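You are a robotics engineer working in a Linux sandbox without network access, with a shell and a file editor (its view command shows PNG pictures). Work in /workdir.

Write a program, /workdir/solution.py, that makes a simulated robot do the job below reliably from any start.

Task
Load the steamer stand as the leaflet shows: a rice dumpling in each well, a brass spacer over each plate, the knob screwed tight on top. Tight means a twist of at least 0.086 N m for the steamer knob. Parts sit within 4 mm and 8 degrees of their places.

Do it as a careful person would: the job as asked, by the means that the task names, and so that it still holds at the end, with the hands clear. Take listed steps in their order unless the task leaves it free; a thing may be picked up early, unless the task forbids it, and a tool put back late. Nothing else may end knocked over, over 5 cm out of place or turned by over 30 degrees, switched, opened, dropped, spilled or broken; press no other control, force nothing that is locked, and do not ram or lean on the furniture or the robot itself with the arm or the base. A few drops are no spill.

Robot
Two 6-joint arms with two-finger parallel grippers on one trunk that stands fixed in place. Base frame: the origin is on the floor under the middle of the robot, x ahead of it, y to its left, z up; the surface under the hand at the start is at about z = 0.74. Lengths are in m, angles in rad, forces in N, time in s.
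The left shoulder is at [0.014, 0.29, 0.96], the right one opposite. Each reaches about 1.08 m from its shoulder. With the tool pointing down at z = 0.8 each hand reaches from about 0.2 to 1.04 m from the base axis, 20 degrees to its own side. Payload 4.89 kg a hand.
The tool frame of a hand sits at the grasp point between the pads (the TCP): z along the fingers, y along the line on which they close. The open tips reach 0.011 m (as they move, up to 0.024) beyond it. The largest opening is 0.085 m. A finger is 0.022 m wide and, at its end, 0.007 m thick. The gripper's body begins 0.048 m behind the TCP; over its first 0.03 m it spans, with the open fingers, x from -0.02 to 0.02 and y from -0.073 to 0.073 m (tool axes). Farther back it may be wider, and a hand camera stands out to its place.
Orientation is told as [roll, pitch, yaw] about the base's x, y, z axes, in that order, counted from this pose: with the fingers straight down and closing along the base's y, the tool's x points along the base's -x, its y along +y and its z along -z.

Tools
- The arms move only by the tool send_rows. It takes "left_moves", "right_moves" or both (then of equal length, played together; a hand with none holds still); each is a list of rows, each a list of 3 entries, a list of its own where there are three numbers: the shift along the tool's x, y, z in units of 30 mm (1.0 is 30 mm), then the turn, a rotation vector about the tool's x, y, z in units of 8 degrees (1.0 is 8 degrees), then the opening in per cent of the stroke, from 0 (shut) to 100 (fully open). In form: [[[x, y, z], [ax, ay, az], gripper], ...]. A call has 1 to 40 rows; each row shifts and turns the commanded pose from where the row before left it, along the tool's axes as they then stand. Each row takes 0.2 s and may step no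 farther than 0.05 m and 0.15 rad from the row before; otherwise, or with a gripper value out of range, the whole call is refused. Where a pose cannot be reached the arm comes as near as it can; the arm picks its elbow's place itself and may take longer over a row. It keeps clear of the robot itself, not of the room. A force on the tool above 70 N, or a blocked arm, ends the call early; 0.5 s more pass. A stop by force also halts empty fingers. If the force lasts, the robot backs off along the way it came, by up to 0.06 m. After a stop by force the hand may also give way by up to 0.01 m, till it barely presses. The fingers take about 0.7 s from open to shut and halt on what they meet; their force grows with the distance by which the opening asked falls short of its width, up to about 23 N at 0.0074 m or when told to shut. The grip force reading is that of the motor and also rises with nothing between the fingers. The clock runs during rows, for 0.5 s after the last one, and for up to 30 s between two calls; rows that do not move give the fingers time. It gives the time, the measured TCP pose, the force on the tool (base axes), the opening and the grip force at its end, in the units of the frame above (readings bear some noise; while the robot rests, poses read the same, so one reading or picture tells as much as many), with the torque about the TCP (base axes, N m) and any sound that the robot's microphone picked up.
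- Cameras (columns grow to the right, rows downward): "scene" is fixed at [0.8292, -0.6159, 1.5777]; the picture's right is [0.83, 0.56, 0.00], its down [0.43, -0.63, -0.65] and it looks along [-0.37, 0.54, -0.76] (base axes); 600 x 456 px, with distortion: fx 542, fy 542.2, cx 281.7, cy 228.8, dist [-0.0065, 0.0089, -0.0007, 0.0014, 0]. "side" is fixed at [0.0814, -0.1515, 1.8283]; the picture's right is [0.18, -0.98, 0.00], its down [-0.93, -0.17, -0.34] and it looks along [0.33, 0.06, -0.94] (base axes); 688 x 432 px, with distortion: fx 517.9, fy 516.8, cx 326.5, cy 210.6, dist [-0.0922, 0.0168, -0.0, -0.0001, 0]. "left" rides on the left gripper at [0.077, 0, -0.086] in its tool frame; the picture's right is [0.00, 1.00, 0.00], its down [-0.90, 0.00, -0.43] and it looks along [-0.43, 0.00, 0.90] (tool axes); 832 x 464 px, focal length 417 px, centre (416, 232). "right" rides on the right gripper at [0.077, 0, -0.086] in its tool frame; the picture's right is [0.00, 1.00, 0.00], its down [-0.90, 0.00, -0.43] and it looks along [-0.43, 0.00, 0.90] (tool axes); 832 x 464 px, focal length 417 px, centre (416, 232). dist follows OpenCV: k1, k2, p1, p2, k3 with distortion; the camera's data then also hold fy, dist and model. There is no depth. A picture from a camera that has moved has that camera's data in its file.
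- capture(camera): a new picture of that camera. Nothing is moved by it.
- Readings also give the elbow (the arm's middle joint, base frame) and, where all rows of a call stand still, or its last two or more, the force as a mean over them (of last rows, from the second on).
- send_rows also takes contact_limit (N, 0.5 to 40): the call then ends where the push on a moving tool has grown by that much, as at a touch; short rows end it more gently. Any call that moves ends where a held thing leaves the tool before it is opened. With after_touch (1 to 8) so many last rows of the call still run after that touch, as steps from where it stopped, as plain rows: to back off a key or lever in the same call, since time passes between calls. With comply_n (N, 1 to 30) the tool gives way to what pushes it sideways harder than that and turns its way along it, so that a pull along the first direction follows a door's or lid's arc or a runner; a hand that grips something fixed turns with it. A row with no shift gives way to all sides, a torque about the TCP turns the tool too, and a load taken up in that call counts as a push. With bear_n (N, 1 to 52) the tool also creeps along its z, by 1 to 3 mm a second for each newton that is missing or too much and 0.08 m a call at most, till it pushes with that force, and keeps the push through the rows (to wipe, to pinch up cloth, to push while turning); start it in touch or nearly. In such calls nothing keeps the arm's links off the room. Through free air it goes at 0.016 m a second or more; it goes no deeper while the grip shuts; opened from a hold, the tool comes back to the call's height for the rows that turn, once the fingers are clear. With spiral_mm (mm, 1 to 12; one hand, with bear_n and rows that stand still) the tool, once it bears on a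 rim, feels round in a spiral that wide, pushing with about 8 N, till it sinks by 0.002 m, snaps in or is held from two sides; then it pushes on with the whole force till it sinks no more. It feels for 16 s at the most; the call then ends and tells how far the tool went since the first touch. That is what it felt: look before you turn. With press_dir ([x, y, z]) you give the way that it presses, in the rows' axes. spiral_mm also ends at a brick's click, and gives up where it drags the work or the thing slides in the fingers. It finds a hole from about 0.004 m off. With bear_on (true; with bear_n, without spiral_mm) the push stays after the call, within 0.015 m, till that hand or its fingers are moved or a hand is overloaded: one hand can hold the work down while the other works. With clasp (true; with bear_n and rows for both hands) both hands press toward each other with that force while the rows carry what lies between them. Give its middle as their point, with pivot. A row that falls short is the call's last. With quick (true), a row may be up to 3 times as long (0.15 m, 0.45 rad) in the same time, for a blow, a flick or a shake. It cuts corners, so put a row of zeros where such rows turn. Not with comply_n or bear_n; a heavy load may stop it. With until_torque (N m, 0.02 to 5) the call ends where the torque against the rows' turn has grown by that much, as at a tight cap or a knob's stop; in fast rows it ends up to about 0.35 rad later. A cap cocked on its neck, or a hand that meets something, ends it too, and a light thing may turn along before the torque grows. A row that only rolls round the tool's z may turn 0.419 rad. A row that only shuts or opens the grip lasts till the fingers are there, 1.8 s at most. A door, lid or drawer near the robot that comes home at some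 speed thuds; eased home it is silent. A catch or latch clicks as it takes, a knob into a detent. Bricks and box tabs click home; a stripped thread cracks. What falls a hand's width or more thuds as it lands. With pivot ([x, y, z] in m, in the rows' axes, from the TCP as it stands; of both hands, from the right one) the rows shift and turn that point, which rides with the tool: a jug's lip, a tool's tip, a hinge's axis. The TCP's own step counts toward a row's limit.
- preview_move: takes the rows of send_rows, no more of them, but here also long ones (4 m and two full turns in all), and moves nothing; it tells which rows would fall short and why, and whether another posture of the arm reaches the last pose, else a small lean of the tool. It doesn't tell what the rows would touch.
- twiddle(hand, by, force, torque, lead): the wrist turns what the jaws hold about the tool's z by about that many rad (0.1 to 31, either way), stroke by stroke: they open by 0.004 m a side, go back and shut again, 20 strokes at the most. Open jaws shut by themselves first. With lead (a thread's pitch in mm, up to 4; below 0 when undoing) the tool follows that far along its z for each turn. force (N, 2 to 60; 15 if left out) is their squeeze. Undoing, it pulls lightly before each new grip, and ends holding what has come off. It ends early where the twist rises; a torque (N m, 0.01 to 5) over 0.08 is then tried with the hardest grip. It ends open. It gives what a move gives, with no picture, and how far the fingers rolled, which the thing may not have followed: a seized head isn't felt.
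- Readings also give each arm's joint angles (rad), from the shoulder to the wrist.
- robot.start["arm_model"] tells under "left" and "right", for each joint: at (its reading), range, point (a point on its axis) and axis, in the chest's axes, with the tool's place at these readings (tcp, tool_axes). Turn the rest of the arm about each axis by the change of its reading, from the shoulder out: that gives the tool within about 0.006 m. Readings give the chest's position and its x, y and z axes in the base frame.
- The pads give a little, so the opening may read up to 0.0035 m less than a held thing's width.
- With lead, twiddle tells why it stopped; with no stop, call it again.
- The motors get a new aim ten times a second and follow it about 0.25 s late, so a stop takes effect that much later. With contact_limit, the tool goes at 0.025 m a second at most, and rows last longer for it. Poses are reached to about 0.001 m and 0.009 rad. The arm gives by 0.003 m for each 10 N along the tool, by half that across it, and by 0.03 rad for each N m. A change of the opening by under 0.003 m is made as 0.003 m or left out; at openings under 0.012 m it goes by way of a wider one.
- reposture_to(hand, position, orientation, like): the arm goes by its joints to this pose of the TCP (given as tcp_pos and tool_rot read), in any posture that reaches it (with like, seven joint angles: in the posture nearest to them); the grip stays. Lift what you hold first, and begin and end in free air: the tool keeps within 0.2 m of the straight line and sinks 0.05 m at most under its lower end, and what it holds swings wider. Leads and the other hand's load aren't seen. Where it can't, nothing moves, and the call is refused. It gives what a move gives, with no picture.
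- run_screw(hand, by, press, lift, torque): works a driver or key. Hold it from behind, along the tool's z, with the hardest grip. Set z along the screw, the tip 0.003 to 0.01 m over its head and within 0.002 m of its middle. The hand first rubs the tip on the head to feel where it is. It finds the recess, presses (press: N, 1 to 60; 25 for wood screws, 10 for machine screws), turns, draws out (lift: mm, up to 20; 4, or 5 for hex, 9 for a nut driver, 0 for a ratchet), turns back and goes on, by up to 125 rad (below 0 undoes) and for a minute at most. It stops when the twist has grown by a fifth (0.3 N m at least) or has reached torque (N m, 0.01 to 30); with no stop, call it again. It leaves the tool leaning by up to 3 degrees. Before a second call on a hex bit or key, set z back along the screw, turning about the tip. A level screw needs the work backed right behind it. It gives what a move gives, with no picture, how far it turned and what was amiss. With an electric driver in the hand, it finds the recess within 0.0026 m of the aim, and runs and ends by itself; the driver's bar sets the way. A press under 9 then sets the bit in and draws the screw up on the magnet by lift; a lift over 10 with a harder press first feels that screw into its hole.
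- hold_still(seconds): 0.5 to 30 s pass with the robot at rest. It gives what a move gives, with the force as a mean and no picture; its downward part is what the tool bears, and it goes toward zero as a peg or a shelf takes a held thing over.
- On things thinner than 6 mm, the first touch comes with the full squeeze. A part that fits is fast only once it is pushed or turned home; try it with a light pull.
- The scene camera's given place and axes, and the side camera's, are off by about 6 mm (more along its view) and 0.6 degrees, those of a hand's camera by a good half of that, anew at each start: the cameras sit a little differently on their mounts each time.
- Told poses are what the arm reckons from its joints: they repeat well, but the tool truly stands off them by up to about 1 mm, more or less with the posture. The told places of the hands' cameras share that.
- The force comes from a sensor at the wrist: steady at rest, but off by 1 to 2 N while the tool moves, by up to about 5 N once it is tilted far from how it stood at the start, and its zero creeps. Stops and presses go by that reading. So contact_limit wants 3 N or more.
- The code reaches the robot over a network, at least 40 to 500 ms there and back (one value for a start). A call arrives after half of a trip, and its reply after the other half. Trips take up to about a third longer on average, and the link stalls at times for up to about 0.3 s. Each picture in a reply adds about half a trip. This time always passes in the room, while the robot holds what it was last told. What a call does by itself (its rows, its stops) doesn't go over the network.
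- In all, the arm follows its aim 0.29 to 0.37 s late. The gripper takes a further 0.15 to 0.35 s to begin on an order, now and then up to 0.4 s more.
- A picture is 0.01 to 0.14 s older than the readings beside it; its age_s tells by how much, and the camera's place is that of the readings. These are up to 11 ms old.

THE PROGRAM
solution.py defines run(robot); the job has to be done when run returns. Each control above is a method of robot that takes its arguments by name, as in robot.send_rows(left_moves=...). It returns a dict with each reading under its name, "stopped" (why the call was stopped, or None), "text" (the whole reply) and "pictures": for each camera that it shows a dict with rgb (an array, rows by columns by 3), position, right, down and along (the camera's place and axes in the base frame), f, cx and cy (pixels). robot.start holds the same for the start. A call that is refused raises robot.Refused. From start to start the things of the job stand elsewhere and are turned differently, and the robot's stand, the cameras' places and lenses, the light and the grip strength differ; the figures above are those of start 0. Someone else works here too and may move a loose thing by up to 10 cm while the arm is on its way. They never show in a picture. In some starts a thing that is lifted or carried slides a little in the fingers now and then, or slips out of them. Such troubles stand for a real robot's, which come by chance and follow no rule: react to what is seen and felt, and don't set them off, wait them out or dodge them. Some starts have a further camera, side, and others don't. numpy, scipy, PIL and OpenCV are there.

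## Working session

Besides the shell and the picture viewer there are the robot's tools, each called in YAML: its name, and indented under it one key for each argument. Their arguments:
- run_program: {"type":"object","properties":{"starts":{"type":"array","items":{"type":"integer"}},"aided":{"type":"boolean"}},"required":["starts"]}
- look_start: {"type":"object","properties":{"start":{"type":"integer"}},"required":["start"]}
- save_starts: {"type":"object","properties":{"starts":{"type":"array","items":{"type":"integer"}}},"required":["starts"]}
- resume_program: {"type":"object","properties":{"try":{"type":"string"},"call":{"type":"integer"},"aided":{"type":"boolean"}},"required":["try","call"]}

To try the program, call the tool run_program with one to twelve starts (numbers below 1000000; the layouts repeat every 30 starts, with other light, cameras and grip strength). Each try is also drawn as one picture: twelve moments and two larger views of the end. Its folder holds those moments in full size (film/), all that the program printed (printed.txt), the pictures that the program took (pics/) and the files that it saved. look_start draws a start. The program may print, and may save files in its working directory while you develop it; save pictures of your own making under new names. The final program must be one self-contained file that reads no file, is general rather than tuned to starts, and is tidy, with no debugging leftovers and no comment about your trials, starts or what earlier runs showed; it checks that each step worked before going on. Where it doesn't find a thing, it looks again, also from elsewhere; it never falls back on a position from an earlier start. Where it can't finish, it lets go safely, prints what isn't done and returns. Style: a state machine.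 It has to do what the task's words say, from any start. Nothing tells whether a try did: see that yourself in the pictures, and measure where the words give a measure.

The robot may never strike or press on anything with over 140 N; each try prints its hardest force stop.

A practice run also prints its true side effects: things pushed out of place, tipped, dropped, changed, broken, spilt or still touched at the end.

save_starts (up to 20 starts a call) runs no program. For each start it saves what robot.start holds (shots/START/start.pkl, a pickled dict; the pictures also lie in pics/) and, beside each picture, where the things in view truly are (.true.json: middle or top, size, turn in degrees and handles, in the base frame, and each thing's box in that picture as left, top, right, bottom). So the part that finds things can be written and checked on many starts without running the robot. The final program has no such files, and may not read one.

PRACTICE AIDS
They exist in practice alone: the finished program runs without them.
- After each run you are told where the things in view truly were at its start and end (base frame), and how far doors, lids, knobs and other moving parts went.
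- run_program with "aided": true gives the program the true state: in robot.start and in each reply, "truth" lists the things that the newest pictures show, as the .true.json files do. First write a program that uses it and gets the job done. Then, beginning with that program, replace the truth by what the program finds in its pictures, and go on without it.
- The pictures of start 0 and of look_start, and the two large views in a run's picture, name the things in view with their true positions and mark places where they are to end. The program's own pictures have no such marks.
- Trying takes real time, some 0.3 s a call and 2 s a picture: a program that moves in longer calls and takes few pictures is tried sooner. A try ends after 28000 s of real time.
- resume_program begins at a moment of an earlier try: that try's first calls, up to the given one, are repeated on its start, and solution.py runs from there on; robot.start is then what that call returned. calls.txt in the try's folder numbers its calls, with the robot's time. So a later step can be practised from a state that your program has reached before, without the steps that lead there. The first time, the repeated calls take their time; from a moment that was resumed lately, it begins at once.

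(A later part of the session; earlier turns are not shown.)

```bash
cd /workdir; wc -l src/*; cat src/a_geom.py src/b_shapes.py; cat dev/build.sh dev/debug.py
```

```text
  107 src/a_geom.py
  143 src/b_shapes.py
  371 src/c_vision.py
  193 src/d_hand.py
  233 src/e_scene.py
  577 src/f_job.py
 1624 total
"""Loads a steamer stand: three plates with a dumpling in each well, a spacer over each plate, the knob on top.

The left hand fetches the plates and the right hand everything else. Parts are found by fitting their
outlines to pictures of the hand cameras. Lengths are in metres; yaw and tilt are in degrees.
"""
import copy
import math
from dataclasses import dataclass, field, replace
from functools import cached_property

import cv2
import numpy as np
from scipy.spatial.transform import Rotation

TABLE = 0.740
UP = np.array([0.0, 0.0, 1.0])


# ---------------------------------------------------------------- geometry

def unit(v):
    return v / (np.linalg.norm(v, axis=-1, keepdims=True) + 1e-12)


def turn(vector):
    return Rotation.from_rotvec(vector).as_matrix()


def turn_of(matrix):
    return Rotation.from_matrix(matrix).as_rotvec()


def about_z(yaw):
    return turn(UP * math.radians(yaw))


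def about_y(tilt):
    return turn([0, math.radians(tilt), 0])


def heading(yaw):
    return about_z(yaw)[:, 0]


def bearing(v):
    return math.degrees(math.atan2(v[1], v[0]))


def wrap(angle, period=360.0):
    return (angle + period / 2) % period - period / 2


def apart(a, b):
    """Distance as seen from above."""
    return math.hypot(a[0] - b[0], a[1] - b[1])


def at_height(point, z):
    return np.array([point[0], point[1], z])


def skew(v):
    return np.cross(np.eye(3), v)


def swing(a, b):
    """The least rotation that takes the direction a to b."""
    axis = np.cross(a, b)
    return turn(unit(axis) * math.atan2(np.linalg.norm(axis), a @ b))


@dataclass
class Pose:
    pos: np.ndarray
    rot: np.ndarray = field(default_factory=lambda: np.eye(3))

    def __matmul__(self, other):
        return Pose(self.place(other.pos), self.rot @ other.rot)

    def inverse(self):
        return Pose(-self.pos @ self.rot, self.rot.T)

    def place(self, points):
        return points @ self.rot.T + self.pos

    def local(self, points):
        return (points - self.pos) @ self.rot

    def shifted(self, shift):
        return Pose(self.pos + shift, self.rot)

    def stepped(self, step):
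        """The pose after a shift (step[:3]) and a turn (step[3:]) in the base's axes."""
        return Pose(self.pos + step[:3], turn(step[3:]) @ self.rot)

    def step_from(self, other):
        return np.r_[self.pos - other.pos, turn_of(self.rot @ other.rot.T)]

    @property
    def yaw(self):
        return bearing(self.rot[:, 0])

    @property
    def lean(self):
        return math.degrees(math.acos(np.clip(self.rot[2, 2], -1, 1)))


# ---------------------------------------------------------------- the parts' shapes

def circle(radius, z, count, centre=(0.0, 0.0)):
    a = np.linspace(0, 2 * math.pi, count, endpoint=False)
    return np.c_[centre[0] + radius * np.cos(a), centre[1] + radius * np.sin(a), np.full(count, z)]


def lobed(radius, z, count=64):
    """The outline of the knob's head."""
    line = circle(1.0, z, count)
    line[:, :2] *= radius * (0.947 + 0.053 * np.cos(8 * np.arctan2(line[:, 1:2], line[:, :1])))
    return line


def frame(x, y, z):
    """Points every 4 mm along a rectangle."""
    corners = np.array([[x[0], y[0], z], [x[1], y[0], z], [x[1], y[1], z], [x[0], y[1], z]])
    return np.vstack([np.linspace(a, b, round(apart(a, b) / 0.004), endpoint=False)
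                      for a, b in zip(corners, np.roll(corners, -1, 0))])


def lathe(profile, count=48):
    """Points on the body of revolution with this list of (radius, height)."""
    return np.vstack([circle(radius, z, count) for radius, z in profile])


@dataclass(eq=False)
class Shape:
    """What a part shows to a camera; its origin is the middle of its foot."""
    name: str
    radius: float
    height: float
    bodies: list = field(default_factory=list)     # convex point sets, each with the number of outline points
    creases: list = field(default_factory=list)    # closed lines
    skirts: list = field(default_factory=list)     # closed lines that show only on the side toward the camera
    spots: np.ndarray = field(default_factory=lambda: np.zeros((0, 3)))
    yaws: tuple = (0,)                              # the turns that look different
    slack: float = 0.0004                           # how far a true outline may stray from this one
    merged: bool = False                            # the bodies show only their common outline

    def contours(self, eye):
        """Points and directions of the edges that are seen from eye, all in the part's own axes."""
        points, ways = [], []
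        for line, whole in [(line, True) for line in self.creases] + [(line, False) for line in self.skirts]:
            shown = whole | (((eye - line) * line)[:, :2].sum(1) > 0)
            points.append(line[shown])
            ways.append((np.roll(line, -1, 0) - np.roll(line, 1, 0))[shown])
        sight = swing(UP, unit(-eye))

        def flatten(solid):
            rays = (solid - eye) @ sight
            return (1000 * rays[:, :2] / rays[:, 2:]).astype(np.float32)

        for body, count in self.bodies:
            hull = body[cv2.convexHull(flatten(body), returnPoints=False).ravel()]
            sides = np.roll(hull, -1, 0) - hull
            run = np.r_[0, np.cumsum(np.linalg.norm(flatten(hull + sides) - flatten(hull), axis=1))]
            marks = (np.arange(count) + 0.5) / count * run[-1]
            side = np.searchsorted(run, marks) - 1
            line = hull[side] + ((marks - run[side]) / np.diff(run)[side])[:, None] * sides[side]
            shown = np.ones(count, bool)
            for cover in [cv2.convexHull(flatten(b)) for b, _ in self.bodies if self.merged and b is not body]:
                shown &= [cv2.pointPolygonTest(cover, point, False) < 0 for point in flatten(line).tolist()]
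            points.append(line[shown])
            ways.append(sides[side][shown])
        return np.vstack(points), unit(np.vstack(ways))


WELL_OFFSET = 0.0425
WELLS = np.array([WELL_OFFSET * heading(120 * k) + 0.0025 * UP for k in range(3)])
STEAM_HOLES = np.array([radius * heading(60 + 120 * k + side) + 0.012 * UP for k in range(3) for radius, side in
                        [(0.044, 0), (0.054, -7), (0.054, 7), (0.063, -13), (0.063, 0), (0.063, 13)]])
DUMPLING_PROFILE = [(0.011, 0.0), (0.0158, 0.003), (0.018, 0.0065), (0.0193, 0.0105), (0.0193, 0.0155),
                    (0.0183, 0.0195), (0.016, 0.0235), (0.0122, 0.0275), (0.001, 0.036)]

PLATE = Shape("plate", 0.075, 0.028,
              bodies=[(lathe([(0.075, 0.0145)], 120), 90), (lathe([(0.012, 0.012), (0.012, 0.028)]), 20)],
              creases=[circle(0.028, 0.012, 20, well) for well in WELLS] + [circle(0.0034, 0.028, 8)],
              spots=STEAM_HOLES, yaws=tuple(range(0, 120, 3)))
PLATE_RIM = Shape("plate", 0.075, 0.028, bodies=PLATE.bodies[:1])
DUMPLING = Shape("dumpling", 0.0185, 0.035, bodies=[(lathe(DUMPLING_PROFILE), 64)], slack=0.0008)
SPACER = Shape("spacer", 0.011, 0.018, bodies=[(lathe([(0.011, 0.0), (0.011, 0.018)]), 48)],
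               creases=[circle(0.0034, 0.018, 12)])
KNOB = Shape("knob", 0.016, 0.028, creases=[lobed(0.016, 0.0247), lobed(0.0126, 0.028)],
             skirts=[lobed(0.016, 0.0118)], yaws=tuple(range(0, 45, 5)))
TRAY_FLOOR = TABLE + 0.004
BOARD_TOP = TABLE + 0.008
LEAF_SIDES = np.array([0.1985, 0.219])
TRAY = Shape("tray", 0.19, 0.0125, creases=[frame((-0.1905, 0.1115), (-0.1205, 0.1205), 0.0125)])

ROD_TOP = TABLE + 0.159
TIER_FEET = [TABLE + 0.012 + 0.046 * tier for tier in range(3)]
KNOB_SEAT = TABLE + 0.150
STAND = Shape("stand", 0.060, 0.159,
              bodies=[(lathe([(0.060, 0.001)], 96), 80), (lathe([(0.0127, 0.004), (0.0127, 0.012)]), 16),
                      (lathe([(0.003, 0.012), (0.003, 0.158)], 24), 50)])
PLATES_ON_ROD = [Shape("plate", 0.075, 0.028, creases=PLATE.creases[:3], spots=STEAM_HOLES, yaws=PLATE.yaws,
                       bodies=PLATE.bodies + [(lathe([(0.003, 0.046), (0.003, ROD_TOP - foot - 0.001)], 24), 30)])
                 for foot in TIER_FEET]
ROD_END = Shape("rod", 0.003, 0.0, bodies=[(lathe([(0.003, -0.025), (0.003, -0.001)], 24), 24)], slack=0.0012)

# The parts' surfaces as points, which the hands keep clear of.
SKINS = {
    "dumpling": lathe(DUMPLING_PROFILE, 20),
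    "spacer": lathe([(0.011, 0.0), (0.011, 0.009), (0.011, 0.018), (0.004, 0.018)], 16),
    "knob": lathe([(0.010, 0.0), (0.0155, 0.012), (0.0155, 0.019), (0.0155, 0.025), (0.008, 0.028)], 20),
    "plate": np.vstack([circle(0.075, 0.0145, 72), lathe([(0.012, 0.020), (0.012, 0.028)], 12)]),
    "stand": np.vstack([circle(0.060, 0.002, 48), lathe([(0.003, z) for z in np.linspace(0.012, 0.159, 30)], 4)]),
    "tray": np.vstack([frame((-0.1905 - out, 0.1115 + out), (-0.1205 - out, 0.1205 + out), z)
                       for out, z in ((0.003, 0.011), (0.0, 0.0125), (-0.002, 0.011), (-0.004, 0.006))]),
}



@dataclass
class Tumble:
    """How a kind of part lies after a fall."""
    shape: Shape      # what it shows from any side
    waist: float      # the height at which it is thickest
    leans: tuple      # the leans at which it comes to rest

    def middle(self, pose):
        return pose.place(UP * self.waist)

    def rest(self, point, rot):
        """The pose in which the part lies on the level of point, with its waist right over it."""
        lowest = ((SKINS[self.shape.name] - UP * self.waist) @ rot[2]).min()
        return Pose(point - UP * lowest - rot[:, 2] * self.waist, rot)

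    def rests(self, point):
        return [self.rest(point, about_z(yaw) @ about_y(lean))
                for lean in self.leans for yaw in range(0, 360, 20 if lean % 180 else 360)]


TUMBLES = {
    "dumpling": Tumble(replace(DUMPLING, slack=0.0005), 0.013, (0, 42, 92, 127, 143)),
    "spacer": Tumble(replace(SPACER, creases=[]), 0.009, (0, 90)),
    "knob": Tumble(Shape("knob", 0.016, 0.028, merged=True, slack=0.0007, bodies=[
        (lathe([(0.010, 0.008), (0.0153, 0.012), (0.0153, 0.0247), (0.012, 0.028)]), 56),
        (lathe([(0.0102, 0.0), (0.0102, 0.010)]), 32)]), 0.017, (0, 60, 90, 180)),
}


#!/bin/bash
cd /workdir; cat src/*.py > solution.py
if [ "$1" != clean ]; then
echo "_STATES='find_stand find_part plan pick carry aim follow_stand thread set_dumpling screw_knob tighten check recover finish calibrate seek_stack set_upright turn_plate inspect strays give_up'.split()" >> solution.py
cat dev/debug.py >> solution.py; [ -n "$1" ] && echo "$1" >> solution.py; fi
python3 -c "import ast;ast.parse(open('/workdir/solution.py').read())" && wc -l solution.py


# ======== dev only ========
import pickle, time, json, traceback
np.set_printoptions(precision=1, suppress=True, linewidth=200)
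_LOG = open('log.txt', 'w'); _ST = {'n': 0, 'truth': [], 't': 0, 'pics': []}
def log(*a): print(*a, file=_LOG, flush=True)
class _Robot:
    def __init__(s, r): s._r = r; s.start = r.start; s.Refused = r.Refused
    def __getattr__(s, name):
        f = getattr(s._r, name)
        def call(**kw):
            r = f(**kw); _ST['n'] += 1
            if r.get('truth'): _ST['truth'] = r['truth']
            _ST['t'] = r.get('time_s', _ST['t'])
            if name == 'preview_move':
                if 'fall short' in r['text']: log('    preview:', r['text'][:150])
            elif name != 'capture':
                sd = 'left' if 'left_moves' in kw or kw.get('hand') == 'left' else 'right'
                extra = {k: v for k, v in r.items() if not k.startswith(('left_', 'right_', 'chest')) and 'joints allow' not in k and k not in ('text', 'pictures', 'truth', 'time_s') and v is not None}
                opts = {k: v for k, v in kw.items() if not k.endswith('_moves') and k != 'press_dir'}
                log(f"    #{_ST['n']} t={_ST['t']} {sd[0]} {np.array(r[sd+'_tcp_pos'])*1000} w={r[sd+'_gripper_width']*1000:.1f} g={r[sd+'_gripper_force']} Fz={r[sd+'_force'][2]}", *[f'{k}={v}' for k, v in opts.items()], str(extra).replace('; the commanded pose is now the measured one', '').replace('the force on the tool changed by as much as was asked', 'TOUCH') if extra else '')
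            return r
        return call
def _near(shape, pose):
    name = {'plate': 'steamer plate', 'dumpling': 'rice dumpling', 'spacer': 'brass spacer', 'stand': 'steamer stand'}.get(shape.name, 'knob')
    c = pose.place(UP * shape.height / 2)
    T = [t for t in _ST['truth'] if name in t['name']]
    if not T: return ''
    t = min(T, key=lambda t: np.linalg.norm(t['centre'] - c))
    return f"err={(c - t['centre']) * 1000} tilt={t['tilt']}" + (f" dyaw={wrap(pose.yaw - t['yaw'] - 90, 120):.1f}" if shape.name == 'plate' else '')
def _desc(s): return f"{s.shape.name} m={s.match:.2f} sh={s.shown:.2f} sp={s.spots} p={s.pose.pos*1000} lean={s.pose.lean:.1f} {_near(s.shape, s.pose)}"
_look0 = Hand.look
def _look(self, *a, **k):
    v = _look0(self, *a, **k); v.tag = _ST['n']
    log(f"    #{_ST['n']} look {self.side} yaw={bearing(self.pose.rot[:,1])-90:.0f}")
    _ST['pics'].append(dict(n=_ST['n'], side=self.side, mount=self.mount, width=self.width, cal=self.calibrated, fits=[], state=_ST.get('state')))
    return v
Hand.look = _look
_best0, _detect0 = best_fit, detect
def best_fit(shape, view, *a, **k):
    s = _best0(shape, view, *a, **k)
    if not _ST.get('quiet'):
        log('      fit', _desc(s), 'OK' if convinces(s) else 'no'); _rec(s)
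    return s
def _rec(s):
    key = [k for k, v in globals().items() if v is s.shape] or [f'PLATES_ON_ROD[{PLATES_ON_ROD.index(s.shape)}]' if s.shape in PLATES_ON_ROD else f'TUMBLES["{s.shape.name}"].shape']
    _ST['pics'][-1]['fits'].append((key[0], s.pose.pos, s.pose.rot, s.match))
def detect(shape, view, *a, **k):
    _ST['quiet'] = True; F = _detect0(shape, view, *a, **k); _ST['quiet'] = False
    log('      detect', shape.name, ' '.join(f'{s.match:.2f}@{s.pose.pos[0]:.3f},{s.pose.pos[1]:.3f}' for s in F))
    for s in F: _rec(s)
    return F
def _wrap_state(name):
    C = Loader if hasattr(Loader, name) else Scene; f = getattr(C, name)
    def g(me, *a, **k):
        self = _ST['L']; sc = self.scene
        _ST['state'] = f'{name} {self.label}'; log(f"{name} [{self.label}] t={_ST['t']} call={_ST['n']} cpu={time.process_time():.0f}")
        try: r = f(me, *a, **k)
        except Exception as e: log('  !!', type(e).__name__, e); raise
        if name == 'plan' and self.grasp is not None: log(f"      grasp p={self.grasp.pos*1000} yaw={bearing(self.grasp.rot[:,1])-90:.0f} twist={self.hand.twist(self.grasp):.0f} well={self.well} seat_yaw={wrap(sc.top.yaw+self.seat_yaw):.0f} gap={1000*clearance(self.grasp,self.grip.open_to,self.grip.widths[1]-.004,sc.obstacles(self.part)):.1f}")
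        if name == 'calibrate': log('      mount', a[0].mount * 1000)
        if name == 'check' and sc.dumplings: log('      wells', {w: (s.pose.pos - sc.top.place(WELLS[w])) * 1000 for w, s in sc.dumplings.items()}, 'last', self.well, f'{wrap(sc.top.yaw + self.seat_yaw):.0f}')
        return r
    g.__name__ = name; setattr(C, name, g)
for _n in _STATES: _wrap_state(_n) if hasattr(Loader, _n) or hasattr(Scene, _n) else None
_held0, _top0 = Loader.sight_held, Scene.note_top
def _held(self, view):
    before = self.held; _held0(self, view); d = (self.hand.pose @ self.held).step_from(self.hand.pose @ before)
    log(f"      held {self.held.pos*1000} moved {d[:3]*1000} {np.degrees(d[3:])} {_near(self.shape, self.hand.pose @ self.held)}")
def _top(self, hand, S):
    _top0(self, hand, S); log(f"      top {self.top.pos*1000} yaw={self.top.yaw:.1f} {_near(self.top_shape, self.top)}")
Loader.sight_held, Scene.note_top = _held, _top
_att0, _fallen0 = attitude, detect_fallen
def attitude(tumble, views, point):
    _ST['quiet'] = True; pose, m = _att0(tumble, views, point); _ST['quiet'] = False
    log(f"      attitude m={m:.2f} lean={pose.lean:.0f} az={bearing(pose.rot[:,2]):.0f} at {tumble.middle(pose)*1000} {_near(tumble.shape, pose)}")
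    for P in _ST['pics'][-len(views):]: P['fits'].append((f'TUMBLES["{tumble.shape.name}"].shape', pose.pos, pose.rot, m)); P['point'] = point
    return pose, m
def detect_fallen(tumble, view, z):
    F = _fallen0(tumble, view, z)
    log('      fallen', tumble.shape.name, ' '.join(f'{s.match:.2f}@{middle_of(s)[0]:.3f},{middle_of(s)[1]:.3f}' for s in distinct(F))); return F
def _hook(L): pass
def run(robot):
    L = _ST['L'] = Loader(_Robot(robot)); _hook(L)
    try: L.run()
    except Exception: log(traceback.format_exc()); print(traceback.format_exc()[-900:])
    finally: pickle.dump(_ST['pics'], open('fits.pkl', 'wb'))
```

```bash
cd /workdir; cat src/c_vision.py
```

```text
# ---------------------------------------------------------------- pictures

BINS = 12    # classes of edge direction


class View:
    """One picture of a hand camera. mount corrects the camera's told place and axes (a shift and a turn)."""

    def __init__(self, picture, mount):
        self.rgb = picture["rgb"].astype(np.float32)
        axes = Rotation.from_matrix(np.stack([picture[k] for k in ("right", "down", "along")], 1)).as_matrix()
        self.told = Pose(np.array(picture["position"], float), axes)
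        self.mount = mount.copy()
        self.camera = self.told @ Pose(mount[:3], turn(mount[3:]))
        self.f = float(picture["f"])
        self.centre = np.array([picture["cx"], picture["cy"]], float) - 0.5
        self.clear = np.zeros(self.rgb.shape[:2], np.uint8)
        self.clear[4:-4, 4:-4] = 1

    def project(self, points):
        rays = self.camera.local(points)
        return rays[..., :2] / np.maximum(rays[..., 2:], 0.01) * self.f + self.centre

    def on_level(self, pixels, z):
        """Where the rays through these pixels meet the level z."""
        flat = (np.asarray(pixels, float) - self.centre) / self.f
        rays = np.concatenate([flat, np.ones(flat.shape[:-1] + (1,))], -1) @ self.camera.rot.T
        return self.camera.pos + rays * (z - self.camera.pos[2]) / np.minimum(rays[..., 2:], -0.05)

    def pixel_size(self, point):
        return max(self.camera.local(point)[2], 0.05) / self.f

    def without(self, things, margin):
        """The same view with the outlines of these convex point sets left out of all measurements."""
        view = copy.copy(self)
        view.clear = self.clear.copy()
        for points in things:
            hull = cv2.convexHull(np.round(np.clip(self.project(points), -4000, 4000)).astype(np.int32))
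            cv2.fillConvexPoly(view.clear, hull, 0)
            cv2.polylines(view.clear, [hull], True, 0, 2 * margin)
        return view

    def index(self, pixels):
        """Flat indices of pixels; those outside the picture land on its hidden border."""
        rows, columns = self.clear.shape
        return (np.clip(pixels[..., 1] + 0.5, 0, rows - 1).astype(np.int32) * columns
                + np.clip(pixels[..., 0] + 0.5, 0, columns - 1).astype(np.int32))

    def sees(self, pixels):
        return self.clear.ravel()[self.index(pixels)] > 0

    @staticmethod
    def sample(image, pixels):
        grid = np.ascontiguousarray(pixels, np.float32).reshape(len(pixels), -1, 2)
        values = cv2.remap(image, grid, None, cv2.INTER_LINEAR, borderMode=cv2.BORDER_REPLICATE)
        return values.reshape(pixels.shape[:-1] + image.shape[2:])

    @cached_property
    def smooth(self):
        return cv2.GaussianBlur(self.rgb, (0, 0), 0.9)

    @cached_property
    def grey(self):
        return self.smooth.mean(2)

    @cached_property
    def slopes(self):
        return [cv2.Sobel(self.smooth, cv2.CV_32F, *order, scale=1 / (8 * math.sqrt(3))) for order in ((1, 0), (0, 1))]

    @cached_property
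    def level(self):
        return cv2.GaussianBlur(self.grey, (0, 0), 4) + 25

    @cached_property
    def edge_maps(self):
        """For each direction, how near each pixel lies to an edge whose normal has that direction (0 to 1)."""
        gx, gy = self.slopes
        xx, yy, xy = (gx * gx).sum(2), (gy * gy).sum(2), (gx * gy).sum(2)
        angle = 0.5 * np.arctan2(2 * xy, xx - yy)
        strength = np.sqrt(np.hypot(xx - yy, 2 * xy))
        grid = np.dstack(np.meshgrid(*[np.arange(n, dtype=np.float32) for n in strength.shape[::-1]]))
        across = np.dstack([np.cos(angle), np.sin(angle)])
        crest = (strength >= self.sample(strength, grid + across)) & (strength >= self.sample(strength, grid - across))
        weight = np.clip((strength / self.level - 0.008) / 0.022, 0, 1) * crest
        maps = []
        for k in range(BINS):
            facing = np.clip((np.cos(2 * (angle - k * math.pi / BINS)) - 0.6) / 0.25, 0, 1)
            near = cv2.dilate((weight * facing).astype(np.float32), np.ones((3, 3), np.uint8))
            maps.append(cv2.GaussianBlur(near, (0, 0), 1.0).ravel())
        return np.array(maps)

    @cached_property
    def spot_strength(self):
        """How much darker each pixel is than its ring of neighbours."""
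        best = np.zeros_like(self.grey)
        for size in (1.0, 2.2):
            image = cv2.GaussianBlur(np.log(self.grey + 25), (0, 0), size)
            xx, yy, xy = (cv2.Sobel(image, cv2.CV_32F, *order, scale=0.25) for order in ((2, 0), (0, 2), (1, 1)))
            best = np.maximum(best, ((xx + yy) / 2 - np.hypot((xx - yy) / 2, xy)) * (size ** 2 + 1.5))
        return best

    @cached_property
    def spot_map(self):
        near = cv2.dilate(np.clip((self.spot_strength - 0.008) / 0.025, 0, 1), np.ones((3, 3), np.uint8))
        return cv2.GaussianBlur(near, (0, 0), 1.2).ravel()

    def edges_of(self, shape, pose):
        """The shape's edge points in the base frame, their pixels and their normals in the picture."""
        points, ways = shape.contours(pose.local(self.camera.pos))
        points = pose.place(points)
        pixels = self.project(points)
        along = unit(self.project(points + 0.0005 * ways @ pose.rot.T) - pixels)
        return points, pixels, np.c_[along[:, 1], -along[:, 0]]

    def find_edges(self, pixels, normals, reach):
        """How far along each normal the likeliest edge lies, and how much it is to be trusted."""
        steps = np.arange(-reach - 0.5, reach + 0.51, 0.5)
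        line = pixels[:, None] + steps[None, :, None] * normals[:, None]
        aside = np.c_[-normals[:, 1], normals[:, 0]][:, None]
        gx, gy = (sum(self.sample(s, line + k * aside) for k in (-1.5, 0, 1.5)) / 3 for s in self.slopes)
        nx, ny = normals[:, 0, None, None], normals[:, 1, None, None]
        across, along = np.linalg.norm(gx * nx + gy * ny, axis=2), np.linalg.norm(gy * nx - gx * ny, axis=2)
        crest = (across[:, 1:-1] >= across[:, :-2]) & (across[:, 1:-1] > across[:, 2:])
        crest &= (across > 1.5 * along)[:, 1:-1] & self.sees(line)[:, 1:-1]
        merit = crest * across[:, 1:-1] * np.exp(-(steps[1:-1] / reach) ** 2)
        rows, best = np.arange(len(pixels)), merit.argmax(1) + 1
        before, peak, after = (across[rows, best + k] for k in (-1, 0, 1))
        offset = steps[best] + np.clip(0.25 * (after - before) / (2 * peak - before - after + 1e-6), -0.25, 0.25)
        trust = np.clip((peak / self.sample(self.level, pixels) - 0.005) / 0.02, 0, 1)
        return offset, trust * (merit.max(1) > 0)

    def find_spots(self, pixels, reach):
        """The shift from each pixel to the nearest dark spot, and how much it is to be trusted."""
        steps = np.arange(-math.ceil(reach), math.ceil(reach) + 1)
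        grid = np.dstack(np.meshgrid(steps, steps)).reshape(-1, 2)
        around = np.round(pixels)[:, None] + grid
        strength = self.sample(self.spot_strength, around)
        peak = around[np.arange(len(pixels)), (strength * np.exp(-(grid ** 2).sum(1) / (2 * reach) ** 2)).argmax(1)]
        patch = np.dstack(np.meshgrid([-2, -1, 0, 1, 2], [-2, -1, 0, 1, 2])).reshape(-1, 2)
        values = self.sample(self.spot_strength, peak[:, None] + patch)
        mass = np.maximum(values - 0.4 * values[:, 12:13], 0) + 1e-9
        shift = peak + mass @ patch / mass.sum(1, keepdims=True) - pixels
        return shift, np.clip((values[:, 12] - 0.008) / 0.02, 0, 1) * self.sees(pixels)

    def motion(self, points, origin):
        """How the points' pixels move with a shift of the part and a turn about its origin (n x 2 x 6)."""
        rays = self.camera.local(points)
        slope = np.zeros((len(points), 2, 3))
        slope[:, 0, 0] = slope[:, 1, 1] = 1
        slope[:, :, 2] = -rays[:, :2] / rays[:, 2:]
        slope = slope * (self.f / rays[:, 2, None, None]) @ self.camera.rot.T
        return np.concatenate([slope, np.cross((points - origin)[:, None], slope)], 2)


@dataclass(eq=False)
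class Sighting:
    """A shape fitted to one view. info and pull are the normal equations of a further step from pose."""
    shape: Shape
    view: View
    pose: Pose
    info: np.ndarray
    pull: np.ndarray
    match: float     # share of the visible edge points that lie on an edge
    shown: float     # share of the edge points that are visible
    spots: int       # steam holes found in their places


def doubt(across, height, lean=0.2, yaw=30.0):
    """Standard deviations of a pose, as a step in the base's axes."""
    return np.r_[across, across, height, np.radians([lean, lean, yaw])]


def fit(shape, view, guess, spread, reaches=(5, 3, 2, 2)):
    """Draws the shape onto the edges and spots near guess; spread tells how far guess is in doubt."""
    pose, stiffness = guess, np.diag(1 / spread ** 2)
    play = shape.slack / view.pixel_size(guess.pos)
    for reach in reaches:
        points, pixels, normals = view.edges_of(shape, pose)
        visible = view.sees(pixels)
        miss, trust = view.find_edges(pixels, normals, reach + round(play / 2))
        trust = trust * visible
        rows = np.einsum("ni,nij->nj", normals, view.motion(points, pose.pos))
        edges = len(rows)
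        if len(shape.spots):
            points = pose.place(shape.spots)
            shift, spot_trust = view.find_spots(view.project(points), reach)
            rows = np.vstack([rows, view.motion(points, pose.pos).reshape(-1, 6)])
            miss, trust = np.r_[miss, shift.ravel()], np.r_[trust, 4 * np.repeat(spot_trust, 2)]
        scale = max(0.3 * reach, 0.6 * play)
        step = np.zeros(6)
        for _ in range(6):
            weight = trust / (1 + ((miss - rows @ step) / scale) ** 2) / scale ** 2
            info = rows.T @ (rows * weight[:, None])
            step = np.linalg.solve(info + stiffness, rows.T @ (weight * miss) - stiffness @ pose.step_from(guess))
        pose, miss = pose.stepped(step), miss - rows @ step
    hit = (np.abs(miss) < max(1.2, play)) & (trust > 0.25)
    return Sighting(shape, view, pose, info, rows.T @ (weight * miss), hit[:edges].sum() / max(visible.sum(), 10),
                    visible.mean(), int(hit[edges:].reshape(-1, 2).all(1).sum()))


def rate(shape, view, pose, shifts):
    """For each shift of the pose, how well the shape's edges and spots agree with the picture (0 to 1)."""
    points, _, normals = view.edges_of(shape, pose)
    facing = np.round(np.arctan2(normals[:, 1], normals[:, 0]) * BINS / math.pi).astype(int) % BINS
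    index = view.index(view.project(points + shifts[:, None]))
    visible = view.clear.ravel()[index]
    total, count = (view.edge_maps[facing, index] * visible).sum(1), visible.sum(1)
    if len(shape.spots):
        index = view.index(view.project(pose.place(shape.spots) + shifts[:, None]))
        visible = view.clear.ravel()[index]
        total, count = total + 8 * (view.spot_map[index] * visible).sum(1), count + 8 * visible.sum(1)
    return total / (count + 0.1 * len(points) + 5)


def level_grid(reach, step):
    line = np.arange(-round(reach / step), round(reach / step) + 1) * step
    return np.dstack(np.meshgrid(line, line, 0.0)).reshape(-1, 3)


def best_fit(shape, view, tries, shifts, spread):
    """Fits the shape from that one of the tries, and that shift of it, which agrees best with the picture."""
    rates = np.array([rate(shape, view, pose, shifts) for pose in tries]) - 3 * np.linalg.norm(shifts, axis=1)
    which, where = np.unravel_index(rates.argmax(), rates.shape)
    return fit(shape, view, tries[which].shifted(shifts[where]), spread)


def search(shape, view, guess, spread, reach, yaws=None):
    """Fits the shape within reach of guess, at any of the turns in yaws."""
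    ray = guess.pos - view.camera.pos
    rises = [0.0] if spread[2] < 0.004 else [-spread[2], 0.0, spread[2]]
    tries = [Pose(guess.pos + ray * rise / min(ray[2], -0.1), guess.rot @ about_z(yaw))
             for yaw in yaws or shape.yaws for rise in rises]
    return best_fit(shape, view, tries, level_grid(reach, 2 * view.pixel_size(guess.pos)), spread)


def fuse(sightings, guess, spread, mount_spread=1e-6):
    """The pose, and the camera's mount, that suit all the sightings best; also their worst disagreement (m)."""
    mount = sightings[-1].view.mount
    info = np.diag(1 / np.r_[spread, np.broadcast_to(mount_spread, 6)] ** 2)
    pull, terms = np.zeros(12), []
    for s in sightings:
        ray, axes = s.pose.pos - s.view.camera.pos, s.view.camera.rot
        lever = np.block([[axes, -skew(ray) @ axes], [np.zeros((3, 3)), axes]])
        noise = lever @ np.diag([0.0002 ** 2] * 3 + [0.0008 ** 2] * 3) @ lever.T
        noise[:3, :3] += np.outer(ray, ray) * (0.4 * s.shape.slack / s.shape.radius) ** 2
        soften = np.linalg.inv(np.eye(6) + s.info @ noise)
        rows = np.hstack([np.eye(6), -lever])
        miss = s.pose.step_from(guess) + lever @ (mount - s.view.mount)
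        info += rows.T @ soften @ s.info @ rows
        pull += rows.T @ soften @ (s.info @ miss + s.pull)
        terms.append((rows, miss, ray))
    step = np.linalg.solve(info, pull)
    worst = max(np.linalg.norm(np.cross((rows @ step - miss)[:3], unit(ray))) for rows, miss, ray in terms)
    return guess.stepped(step[:6]), mount + step[6:], worst


def scan(shape, view, rest, most):
    """The poses in the whole view, best first, in which the shape would fit; they are level shifts of rest."""
    found = []
    rows, columns = view.clear.shape
    corners = view.on_level([[0, 0], [columns, 0], [0, rows], [columns, rows]], rest.pos[2])
    low = np.maximum(corners.min(0), view.camera.pos - 0.42)
    high = np.minimum(corners.max(0), view.camera.pos + 0.42)
    for x in np.arange(low[0], high[0] + 0.04, 0.04):
        for y in np.arange(low[1], high[1] + 0.04, 0.04):
            middle = np.array([x, y, rest.pos[2]])
            if np.any(np.abs(view.project(middle) - view.centre) > view.centre + 30):
                continue
            shifts = level_grid(0.021, 2 * view.pixel_size(middle))
            rates = rate(shape, view, Pose(middle, rest.rot), shifts)
            for _ in range(2):
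                best = rates.argmax()
                found.append((rates[best], middle + shifts[best]))
                rates = rates * (np.linalg.norm(shifts - shifts[best], axis=1) > shape.radius)
    places = []
    for value, place in sorted(found, key=lambda item: -item[0]):
        if value > 0.3 and len(places) < most and all(apart(place, other) > shape.radius for other in places):
            places.append(place)
    return [Pose(place, rest.rot) for place in places]


def colour_at(view, points):
    """The median colour at those of the points that are in clear view."""
    pixels = view.project(points)
    pixels = pixels[view.sees(pixels)]
    return np.median(view.sample(view.smooth, pixels), 0) if len(pixels) else np.zeros(3)


def is_brass(colour):
    red, green, blue = colour
    return red > 1.7 * blue + 5 and 0.66 * red < green < 0.97 * red + 3 and green > 1.5 * blue


def is_green(colour):
    return (colour[..., 1] > 1.12 * colour[..., 0]) & (colour[..., 1] > 1.12 * colour[..., 2]) & (colour[..., 1] > 20)


def has_dark_edge(s):
    """Whether a band inside the knob's outline is darker than the ground outside; its middle may glare."""
    _, outline, _ = s.view.edges_of(TUMBLES["knob"].shape, s.pose)
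    middle = outline.mean(0)
    bands = s.view.sample(s.view.grey, middle + np.multiply.outer((1.3, 0.94, 0.88, 0.82), outline - middle))
    return np.mean(bands[1:].min(0) < 0.88 * bands[0]) > 0.6


def convinces(s):
    """Whether the sighting really shows its part."""
    if s.shape.name not in TUMBLES:
        return s.shown > 0.15 and (s.match > (0.7 if len(s.shape.spots) else 0.6) or s.match > 0.4 and s.spots >= 4)
    if s.match < 0.52 or s.shown < 0.6:
        return False
    if s.shape.name == "knob":
        return has_dark_edge(s)
    colour = colour_at(s.view, s.pose.place(circle(0.66 * s.shape.radius, 0.65 * s.shape.height, 16)))
    return is_brass(colour) if s.shape.name == "spacer" else colour.min() > max(25, 0.62 * colour.max())


def shows_rod(view, pos, foot):
    """Whether the rod rises from a stand or plate that stands on the level foot at pos."""
    end = Pose(pos + UP * (ROD_TOP - foot))
    return search(ROD_END, view, end, doubt(0.002, 0.002), 0.003).match > 0.55


def detect(shape, view, z, play=0.003):
    """All the convincing sightings of an upright shape whose foot is within about play of the level z."""
    plate = len(shape.spots) > 0
    spread = doubt(0.004, play, 5 if plate else 0.2)
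    found = [search(shape, view, pose, spread, 0.004 if plate else 0.002)
             for pose in scan(PLATE_RIM if plate else shape, view, Pose(UP * z), 5 if plate else 20)]
    found = [s for s in found if convinces(s) and s.shown > 0.55 and (s.spots >= 6 or not plate)]
    return sorted(found, key=lambda s: -s.match)


def detect_fallen(tumble, view, z):
    """All the convincing sightings of a part that lies on its side on the level z."""
    found = [fit(tumble.shape, view, pose, doubt(0.003, 0.002, 1, 10))
             for rest in tumble.rests(UP * z) if 80 < rest.lean < 100 for pose in scan(tumble.shape, view, rest, 5)]
    return [s for s in found if s.match > 0.65 and convinces(s)]


def attitude(tumble, views, point):
    """How a part lies on the level of point, from its outlines in several views; also how well they match."""
    def sight(pose, lean):
        return [best_fit(tumble.shape, view, [pose], level_grid(0.004, 0.001), doubt(0.002, 0.001, lean, lean))
                for view in views]

    def match(sightings):
        return np.mean([s.match for s in sightings])

    results = []
    for pose, _ in sorted(((pose, match(sight(pose, 0.2))) for pose in tumble.rests(point)), key=lambda r: -r[1])[:5]:
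        pose = fuse(sight(pose, 8), pose, doubt(0.004, 0.002, 8, 12))[0]
        results.append((pose, match(sight(pose, 0.2))))
    return max(results, key=lambda result: result[1])


def find_tray(view):
    """The tray's pose, from the green leaf that lines its one end; None unless all the leaf is in view."""
    green = cv2.morphologyEx(is_green(view.smooth).astype(np.uint8) * view.clear, cv2.MORPH_OPEN, np.ones((3, 3)))
    count, labels, stats, _ = cv2.connectedComponentsWithStats(green)
    if count < 2:
        return None
    ground = view.on_level(np.argwhere(labels == 1 + stats[1:, cv2.CC_STAT_AREA].argmax())[:, ::-1], TRAY_FLOOR)
    centre, sides, yaw = cv2.minAreaRect((ground[:, :2] * 1000).astype(np.float32))
    if np.abs(np.sort(sides) / 1000 - LEAF_SIDES).max() > 0.012:
        return None
    yaw += 0 if sides[0] < sides[1] else 90
    ends = [Pose(at_height(np.array(centre) / 1000, TABLE), about_z(yaw + flip)) for flip in (0, 180)]
    return max(ends, key=lambda pose: rate(TRAY, view, pose, level_grid(0.002, 0.002)).max())
```

```bash
cd /workdir; cat src/d_hand.py
```

```text
# ---------------------------------------------------------------- the hands

FULL_OPENING = 0.085
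FINGERS_DOWN = np.diag([-1.0, 1.0, -1.0])
CAMERA = Pose(np.array([0.077, 0.0, -0.0866]), turn([0, -0.4435, 0]) @ about_z(90))    # in the tool's axes
TRAVEL_HEIGHT = ROD_TOP + 0.062    # the hand, and what it holds, pass over the stand at this height


class Trouble(Exception):
    """A step went wrong; the program takes stock and tries it again."""


class Defeat(Exception):
    """The job cannot be finished."""


def tool(yaw, tilt=0.0):
    """The tool's axes. A tilt above zero swings the fingers ahead, away from the camera's side."""
    return about_z(yaw) @ about_y(-tilt) @ FINGERS_DOWN


def yaw_of(pose):
    return bearing(pose.rot[:, 1]) - 90


def raised(pose):
    return Pose(at_height(pose.pos, max(pose.pos[2], TRAVEL_HEIGHT)), pose.rot)


def box(x, y, z):
    return np.array([[i, j, k] for i in x for j in y for k in z], float)


def finger_tip(opening):
    """How far the finger tips reach beyond the TCP."""
    return math.sqrt(0.057 ** 2 - (opening / 2 - 0.0055) ** 2) - 0.034


def finger_parts(opening):
    """The two fingers and their links as convex point sets in the tool's axes."""
    inner, tip = opening / 2, finger_tip(opening)
    pad = np.vstack([box((-0.011, 0.011), (inner, inner + 0.0075), (tip,)),
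                     box((-0.011, 0.011), (inner, inner + 0.017), (tip - 0.0375,))])
    link = np.vstack([box((-0.016, 0.016), (inner, inner + 0.027), (tip - 0.041,)),
                      box((-0.0195, 0.0195), (0.0, min(inner + 0.043, 0.073)), (-0.075,))])
    return [part * (1, side, 1) for part in (pad, link) for side in (1, -1)]


def clearance(pose, opening, width, points):
    """How near the points come to the hand while its fingers go from opening to width; below zero they are inside."""
    inner, outer, tip = width / 2, opening / 2, finger_tip(width)
    blocks = np.array([    # least and greatest x, |y| and z
        [(-0.011, inner, tip - 0.010), (0.011, outer + 0.0085, tip)],
        [(-0.011, inner, tip - 0.024), (0.011, outer + 0.0130, tip - 0.010)],
        [(-0.012, inner, tip - 0.042), (0.012, outer + 0.0170, tip - 0.024)],
        [(-0.020, -1.00, -0.085), (0.020, outer + 0.0450, tip - 0.042)],
        [(-0.0375, -1.0, -0.180), (0.0375, 0.050, -0.085)],
        [(-0.055, -1.00, -0.122), (0.100, 0.030, -0.084)],
        [(-0.070, -1.00, -0.300), (0.070, 0.070, -0.180)]])
    local = pose.local(points)
    local[:, 1] = np.abs(local[:, 1])
    local = local[(local[:, 1] < 0.10) & (np.abs(local[:, 0]) < 0.13) & (local[:, 2] < 0.05)][:, None]
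    beyond = np.maximum(blocks[:, 0] - local, local - blocks[:, 1])
    return np.min(np.linalg.norm(np.maximum(beyond, 0), axis=2) + np.minimum(beyond.max(2), 0), initial=0.03)


class Hand:
    """One arm with its gripper and camera."""

    def __init__(self, robot, side):
        self.robot, self.side = robot, side
        self.sign = 1 if side == "left" else -1
        self.base = np.array(robot.start["arm_model"][side]["point"][0])
        self.mount, self.calibrated = np.zeros(6), False
        self.bias = np.zeros(6)    # the camera's account of the tool's pose, less the arm's
        self.note(robot.start)
        self.opening = min(self.width, FULL_OPENING)

    def note(self, reply):
        self.reading = Pose(np.array(reply[self.side + "_tcp_pos"], float),
                            Rotation.from_euler("xyz", reply[self.side + "_tool_rot"]).as_matrix() @ FINGERS_DOWN)
        self.pose = self.reading.stepped(self.bias)
        self.width = reply[self.side + "_gripper_width"]
        self.squeeze = reply[self.side + "_gripper_force"]

    def look(self, hide_fingers=True):
        view = View(self.robot.capture(camera=self.side)["pictures"][self.side], self.mount)
        self.pose = view.told @ CAMERA.inverse()
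        self.bias = self.pose.step_from(self.reading)
        return self.without_fingers(view) if hide_fingers else view

    def without_fingers(self, view):
        return view.without([self.pose.place(part) for part in finger_parts(self.width)], 3 if self.calibrated else 16)

    def neutral(self, pose):
        """The yaw at which the arm's last joint is in the middle of its range."""
        wrist = pose.place(np.array([0, 0, -0.242])) - self.base
        return bearing(wrist) + self.sign * math.degrees(math.asin(min(0.134 / math.hypot(*wrist[:2]), 1)))

    def twist(self, pose):
        return wrap(yaw_of(pose) - self.neutral(pose))

    def suits(self, pose):
        """A quick test that the pose keeps the last joint off its ends and the wrist off the shoulder."""
        return abs(self.twist(pose)) < 160 and apart(pose.place(np.array([0, 0, -0.242])), self.base) > 0.30

    def viewpoint(self, target, distance, tilt, yaw):
        """The pose in which the camera looks straight at target."""
        rot = tool(yaw, tilt)
        return Pose(target - rot @ CAMERA.place(UP * distance), rot)

    def rows(self, goals, stride=0.04):
        """Rows that lead straight from goal to goal, turning the way that the last joint allows."""
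        rows, here = [], self.pose
        for goal in goals:
            start, (first, last) = here, (self.neutral(pose) + self.twist(pose) for pose in (here, goal))
            upright = about_z(-first) @ start.rot
            lean = turn_of(about_z(-last) @ goal.rot @ upright.T)
            angle = math.hypot(math.radians(last - first), np.linalg.norm(lean))
            count = max(1, math.ceil(max(np.linalg.norm(goal.pos - start.pos), 0.3 * angle) / stride))
            for share in np.arange(1, count + 1) / count:
                there = Pose(start.pos + share * (goal.pos - start.pos),
                             about_z(first + share * (last - first)) @ turn(share * lean) @ upright)
                step, here = here.inverse() @ there, there
                rows.append([(step.pos / 0.03).tolist(), (np.degrees(turn_of(step.rot)) / 8).tolist(), self.percent])
        return rows

    @property
    def percent(self):
        return float(100 * self.opening / FULL_OPENING)

    def reaches(self, goals):
        stride = 0.06
        while len(self.rows(goals, stride)) > 40:
            stride *= 1.3
        return "fall short" not in self.robot.preview_move(**{self.side + "_moves": self.rows(goals, stride)})["text"]

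    def send(self, rows, **options):
        """Plays the rows and tells whether the stop that the options ask for has ended them."""
        reply = self.robot.send_rows(**{self.side + "_moves": rows}, **options)
        self.note(reply)
        if any("out of reach" in key for key in reply):
            raise Trouble(f"the {self.side} hand fell short of its pose")
        if reply["stopped"] and (not options or "left the tool" in reply["stopped"]):
            raise Trouble(reply["stopped"])
        return bool(reply["stopped"])

    def move(self, *goals, opening=None, stride=0.04):
        if opening is not None:
            self.opening = opening
        rows = self.rows(goals, stride)
        for first in range(0, len(rows), 40):
            self.send(rows[first:first + 40])

    def feel(self, goal, force, stride=0.005):
        """Goes toward goal till the push grows by force; tells whether it did."""
        return self.send(self.rows([goal], stride)[:40], contact_limit=force)

    def descend(self, goal, force, stride=0.005):
        """Goes down to goal; tells whether it is held up on the way. A touch counts once it is felt twice."""
        while self.feel(goal, force, stride) and self.pose.pos[2] > goal.pos[2] + 0.003:
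            height = self.pose.pos[2]
            if not self.feel(goal, force, 0.002):
                break
            if self.pose.pos[2] > max(height - 0.004, goal.pos[2] + 0.003):
                return True
        return False

    def grip(self, opening, gently=False):
        """Sets the opening; gently, it goes there in the smallest steps that the gripper makes."""
        count = max(1, int(abs(opening - self.opening) / 0.0031)) if gently else 1
        for self.opening in np.linspace(self.opening, opening, count + 1)[1:]:
            for _ in range(3):
                reply = self.robot.send_rows(**{self.side + "_moves": [[[0, 0, 0], [0, 0, 0], self.percent]]})
                self.note(reply)
                if not reply["stopped"]:
                    break

    def route(self, goal):
        """The way to goal that passes over everything on the table."""
        if apart(goal.pos, self.pose.pos) < 0.01 and np.allclose(goal.rot, self.pose.rot, atol=0.1):
            return [goal]
        return [raised(pose) for pose in (self.pose, goal) if pose.pos[2] < TRAVEL_HEIGHT - 0.005] + [goal]

    def travel(self, goal, opening=None):
        self.move(*self.route(goal), opening=opening)

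    def park(self):
        goal = Pose(np.array([0.45, 0.56 * self.sign, TABLE + 0.34]), tool(0))
        if np.linalg.norm(goal.pos - self.pose.pos) > 0.02:
            self.travel(goal)
```

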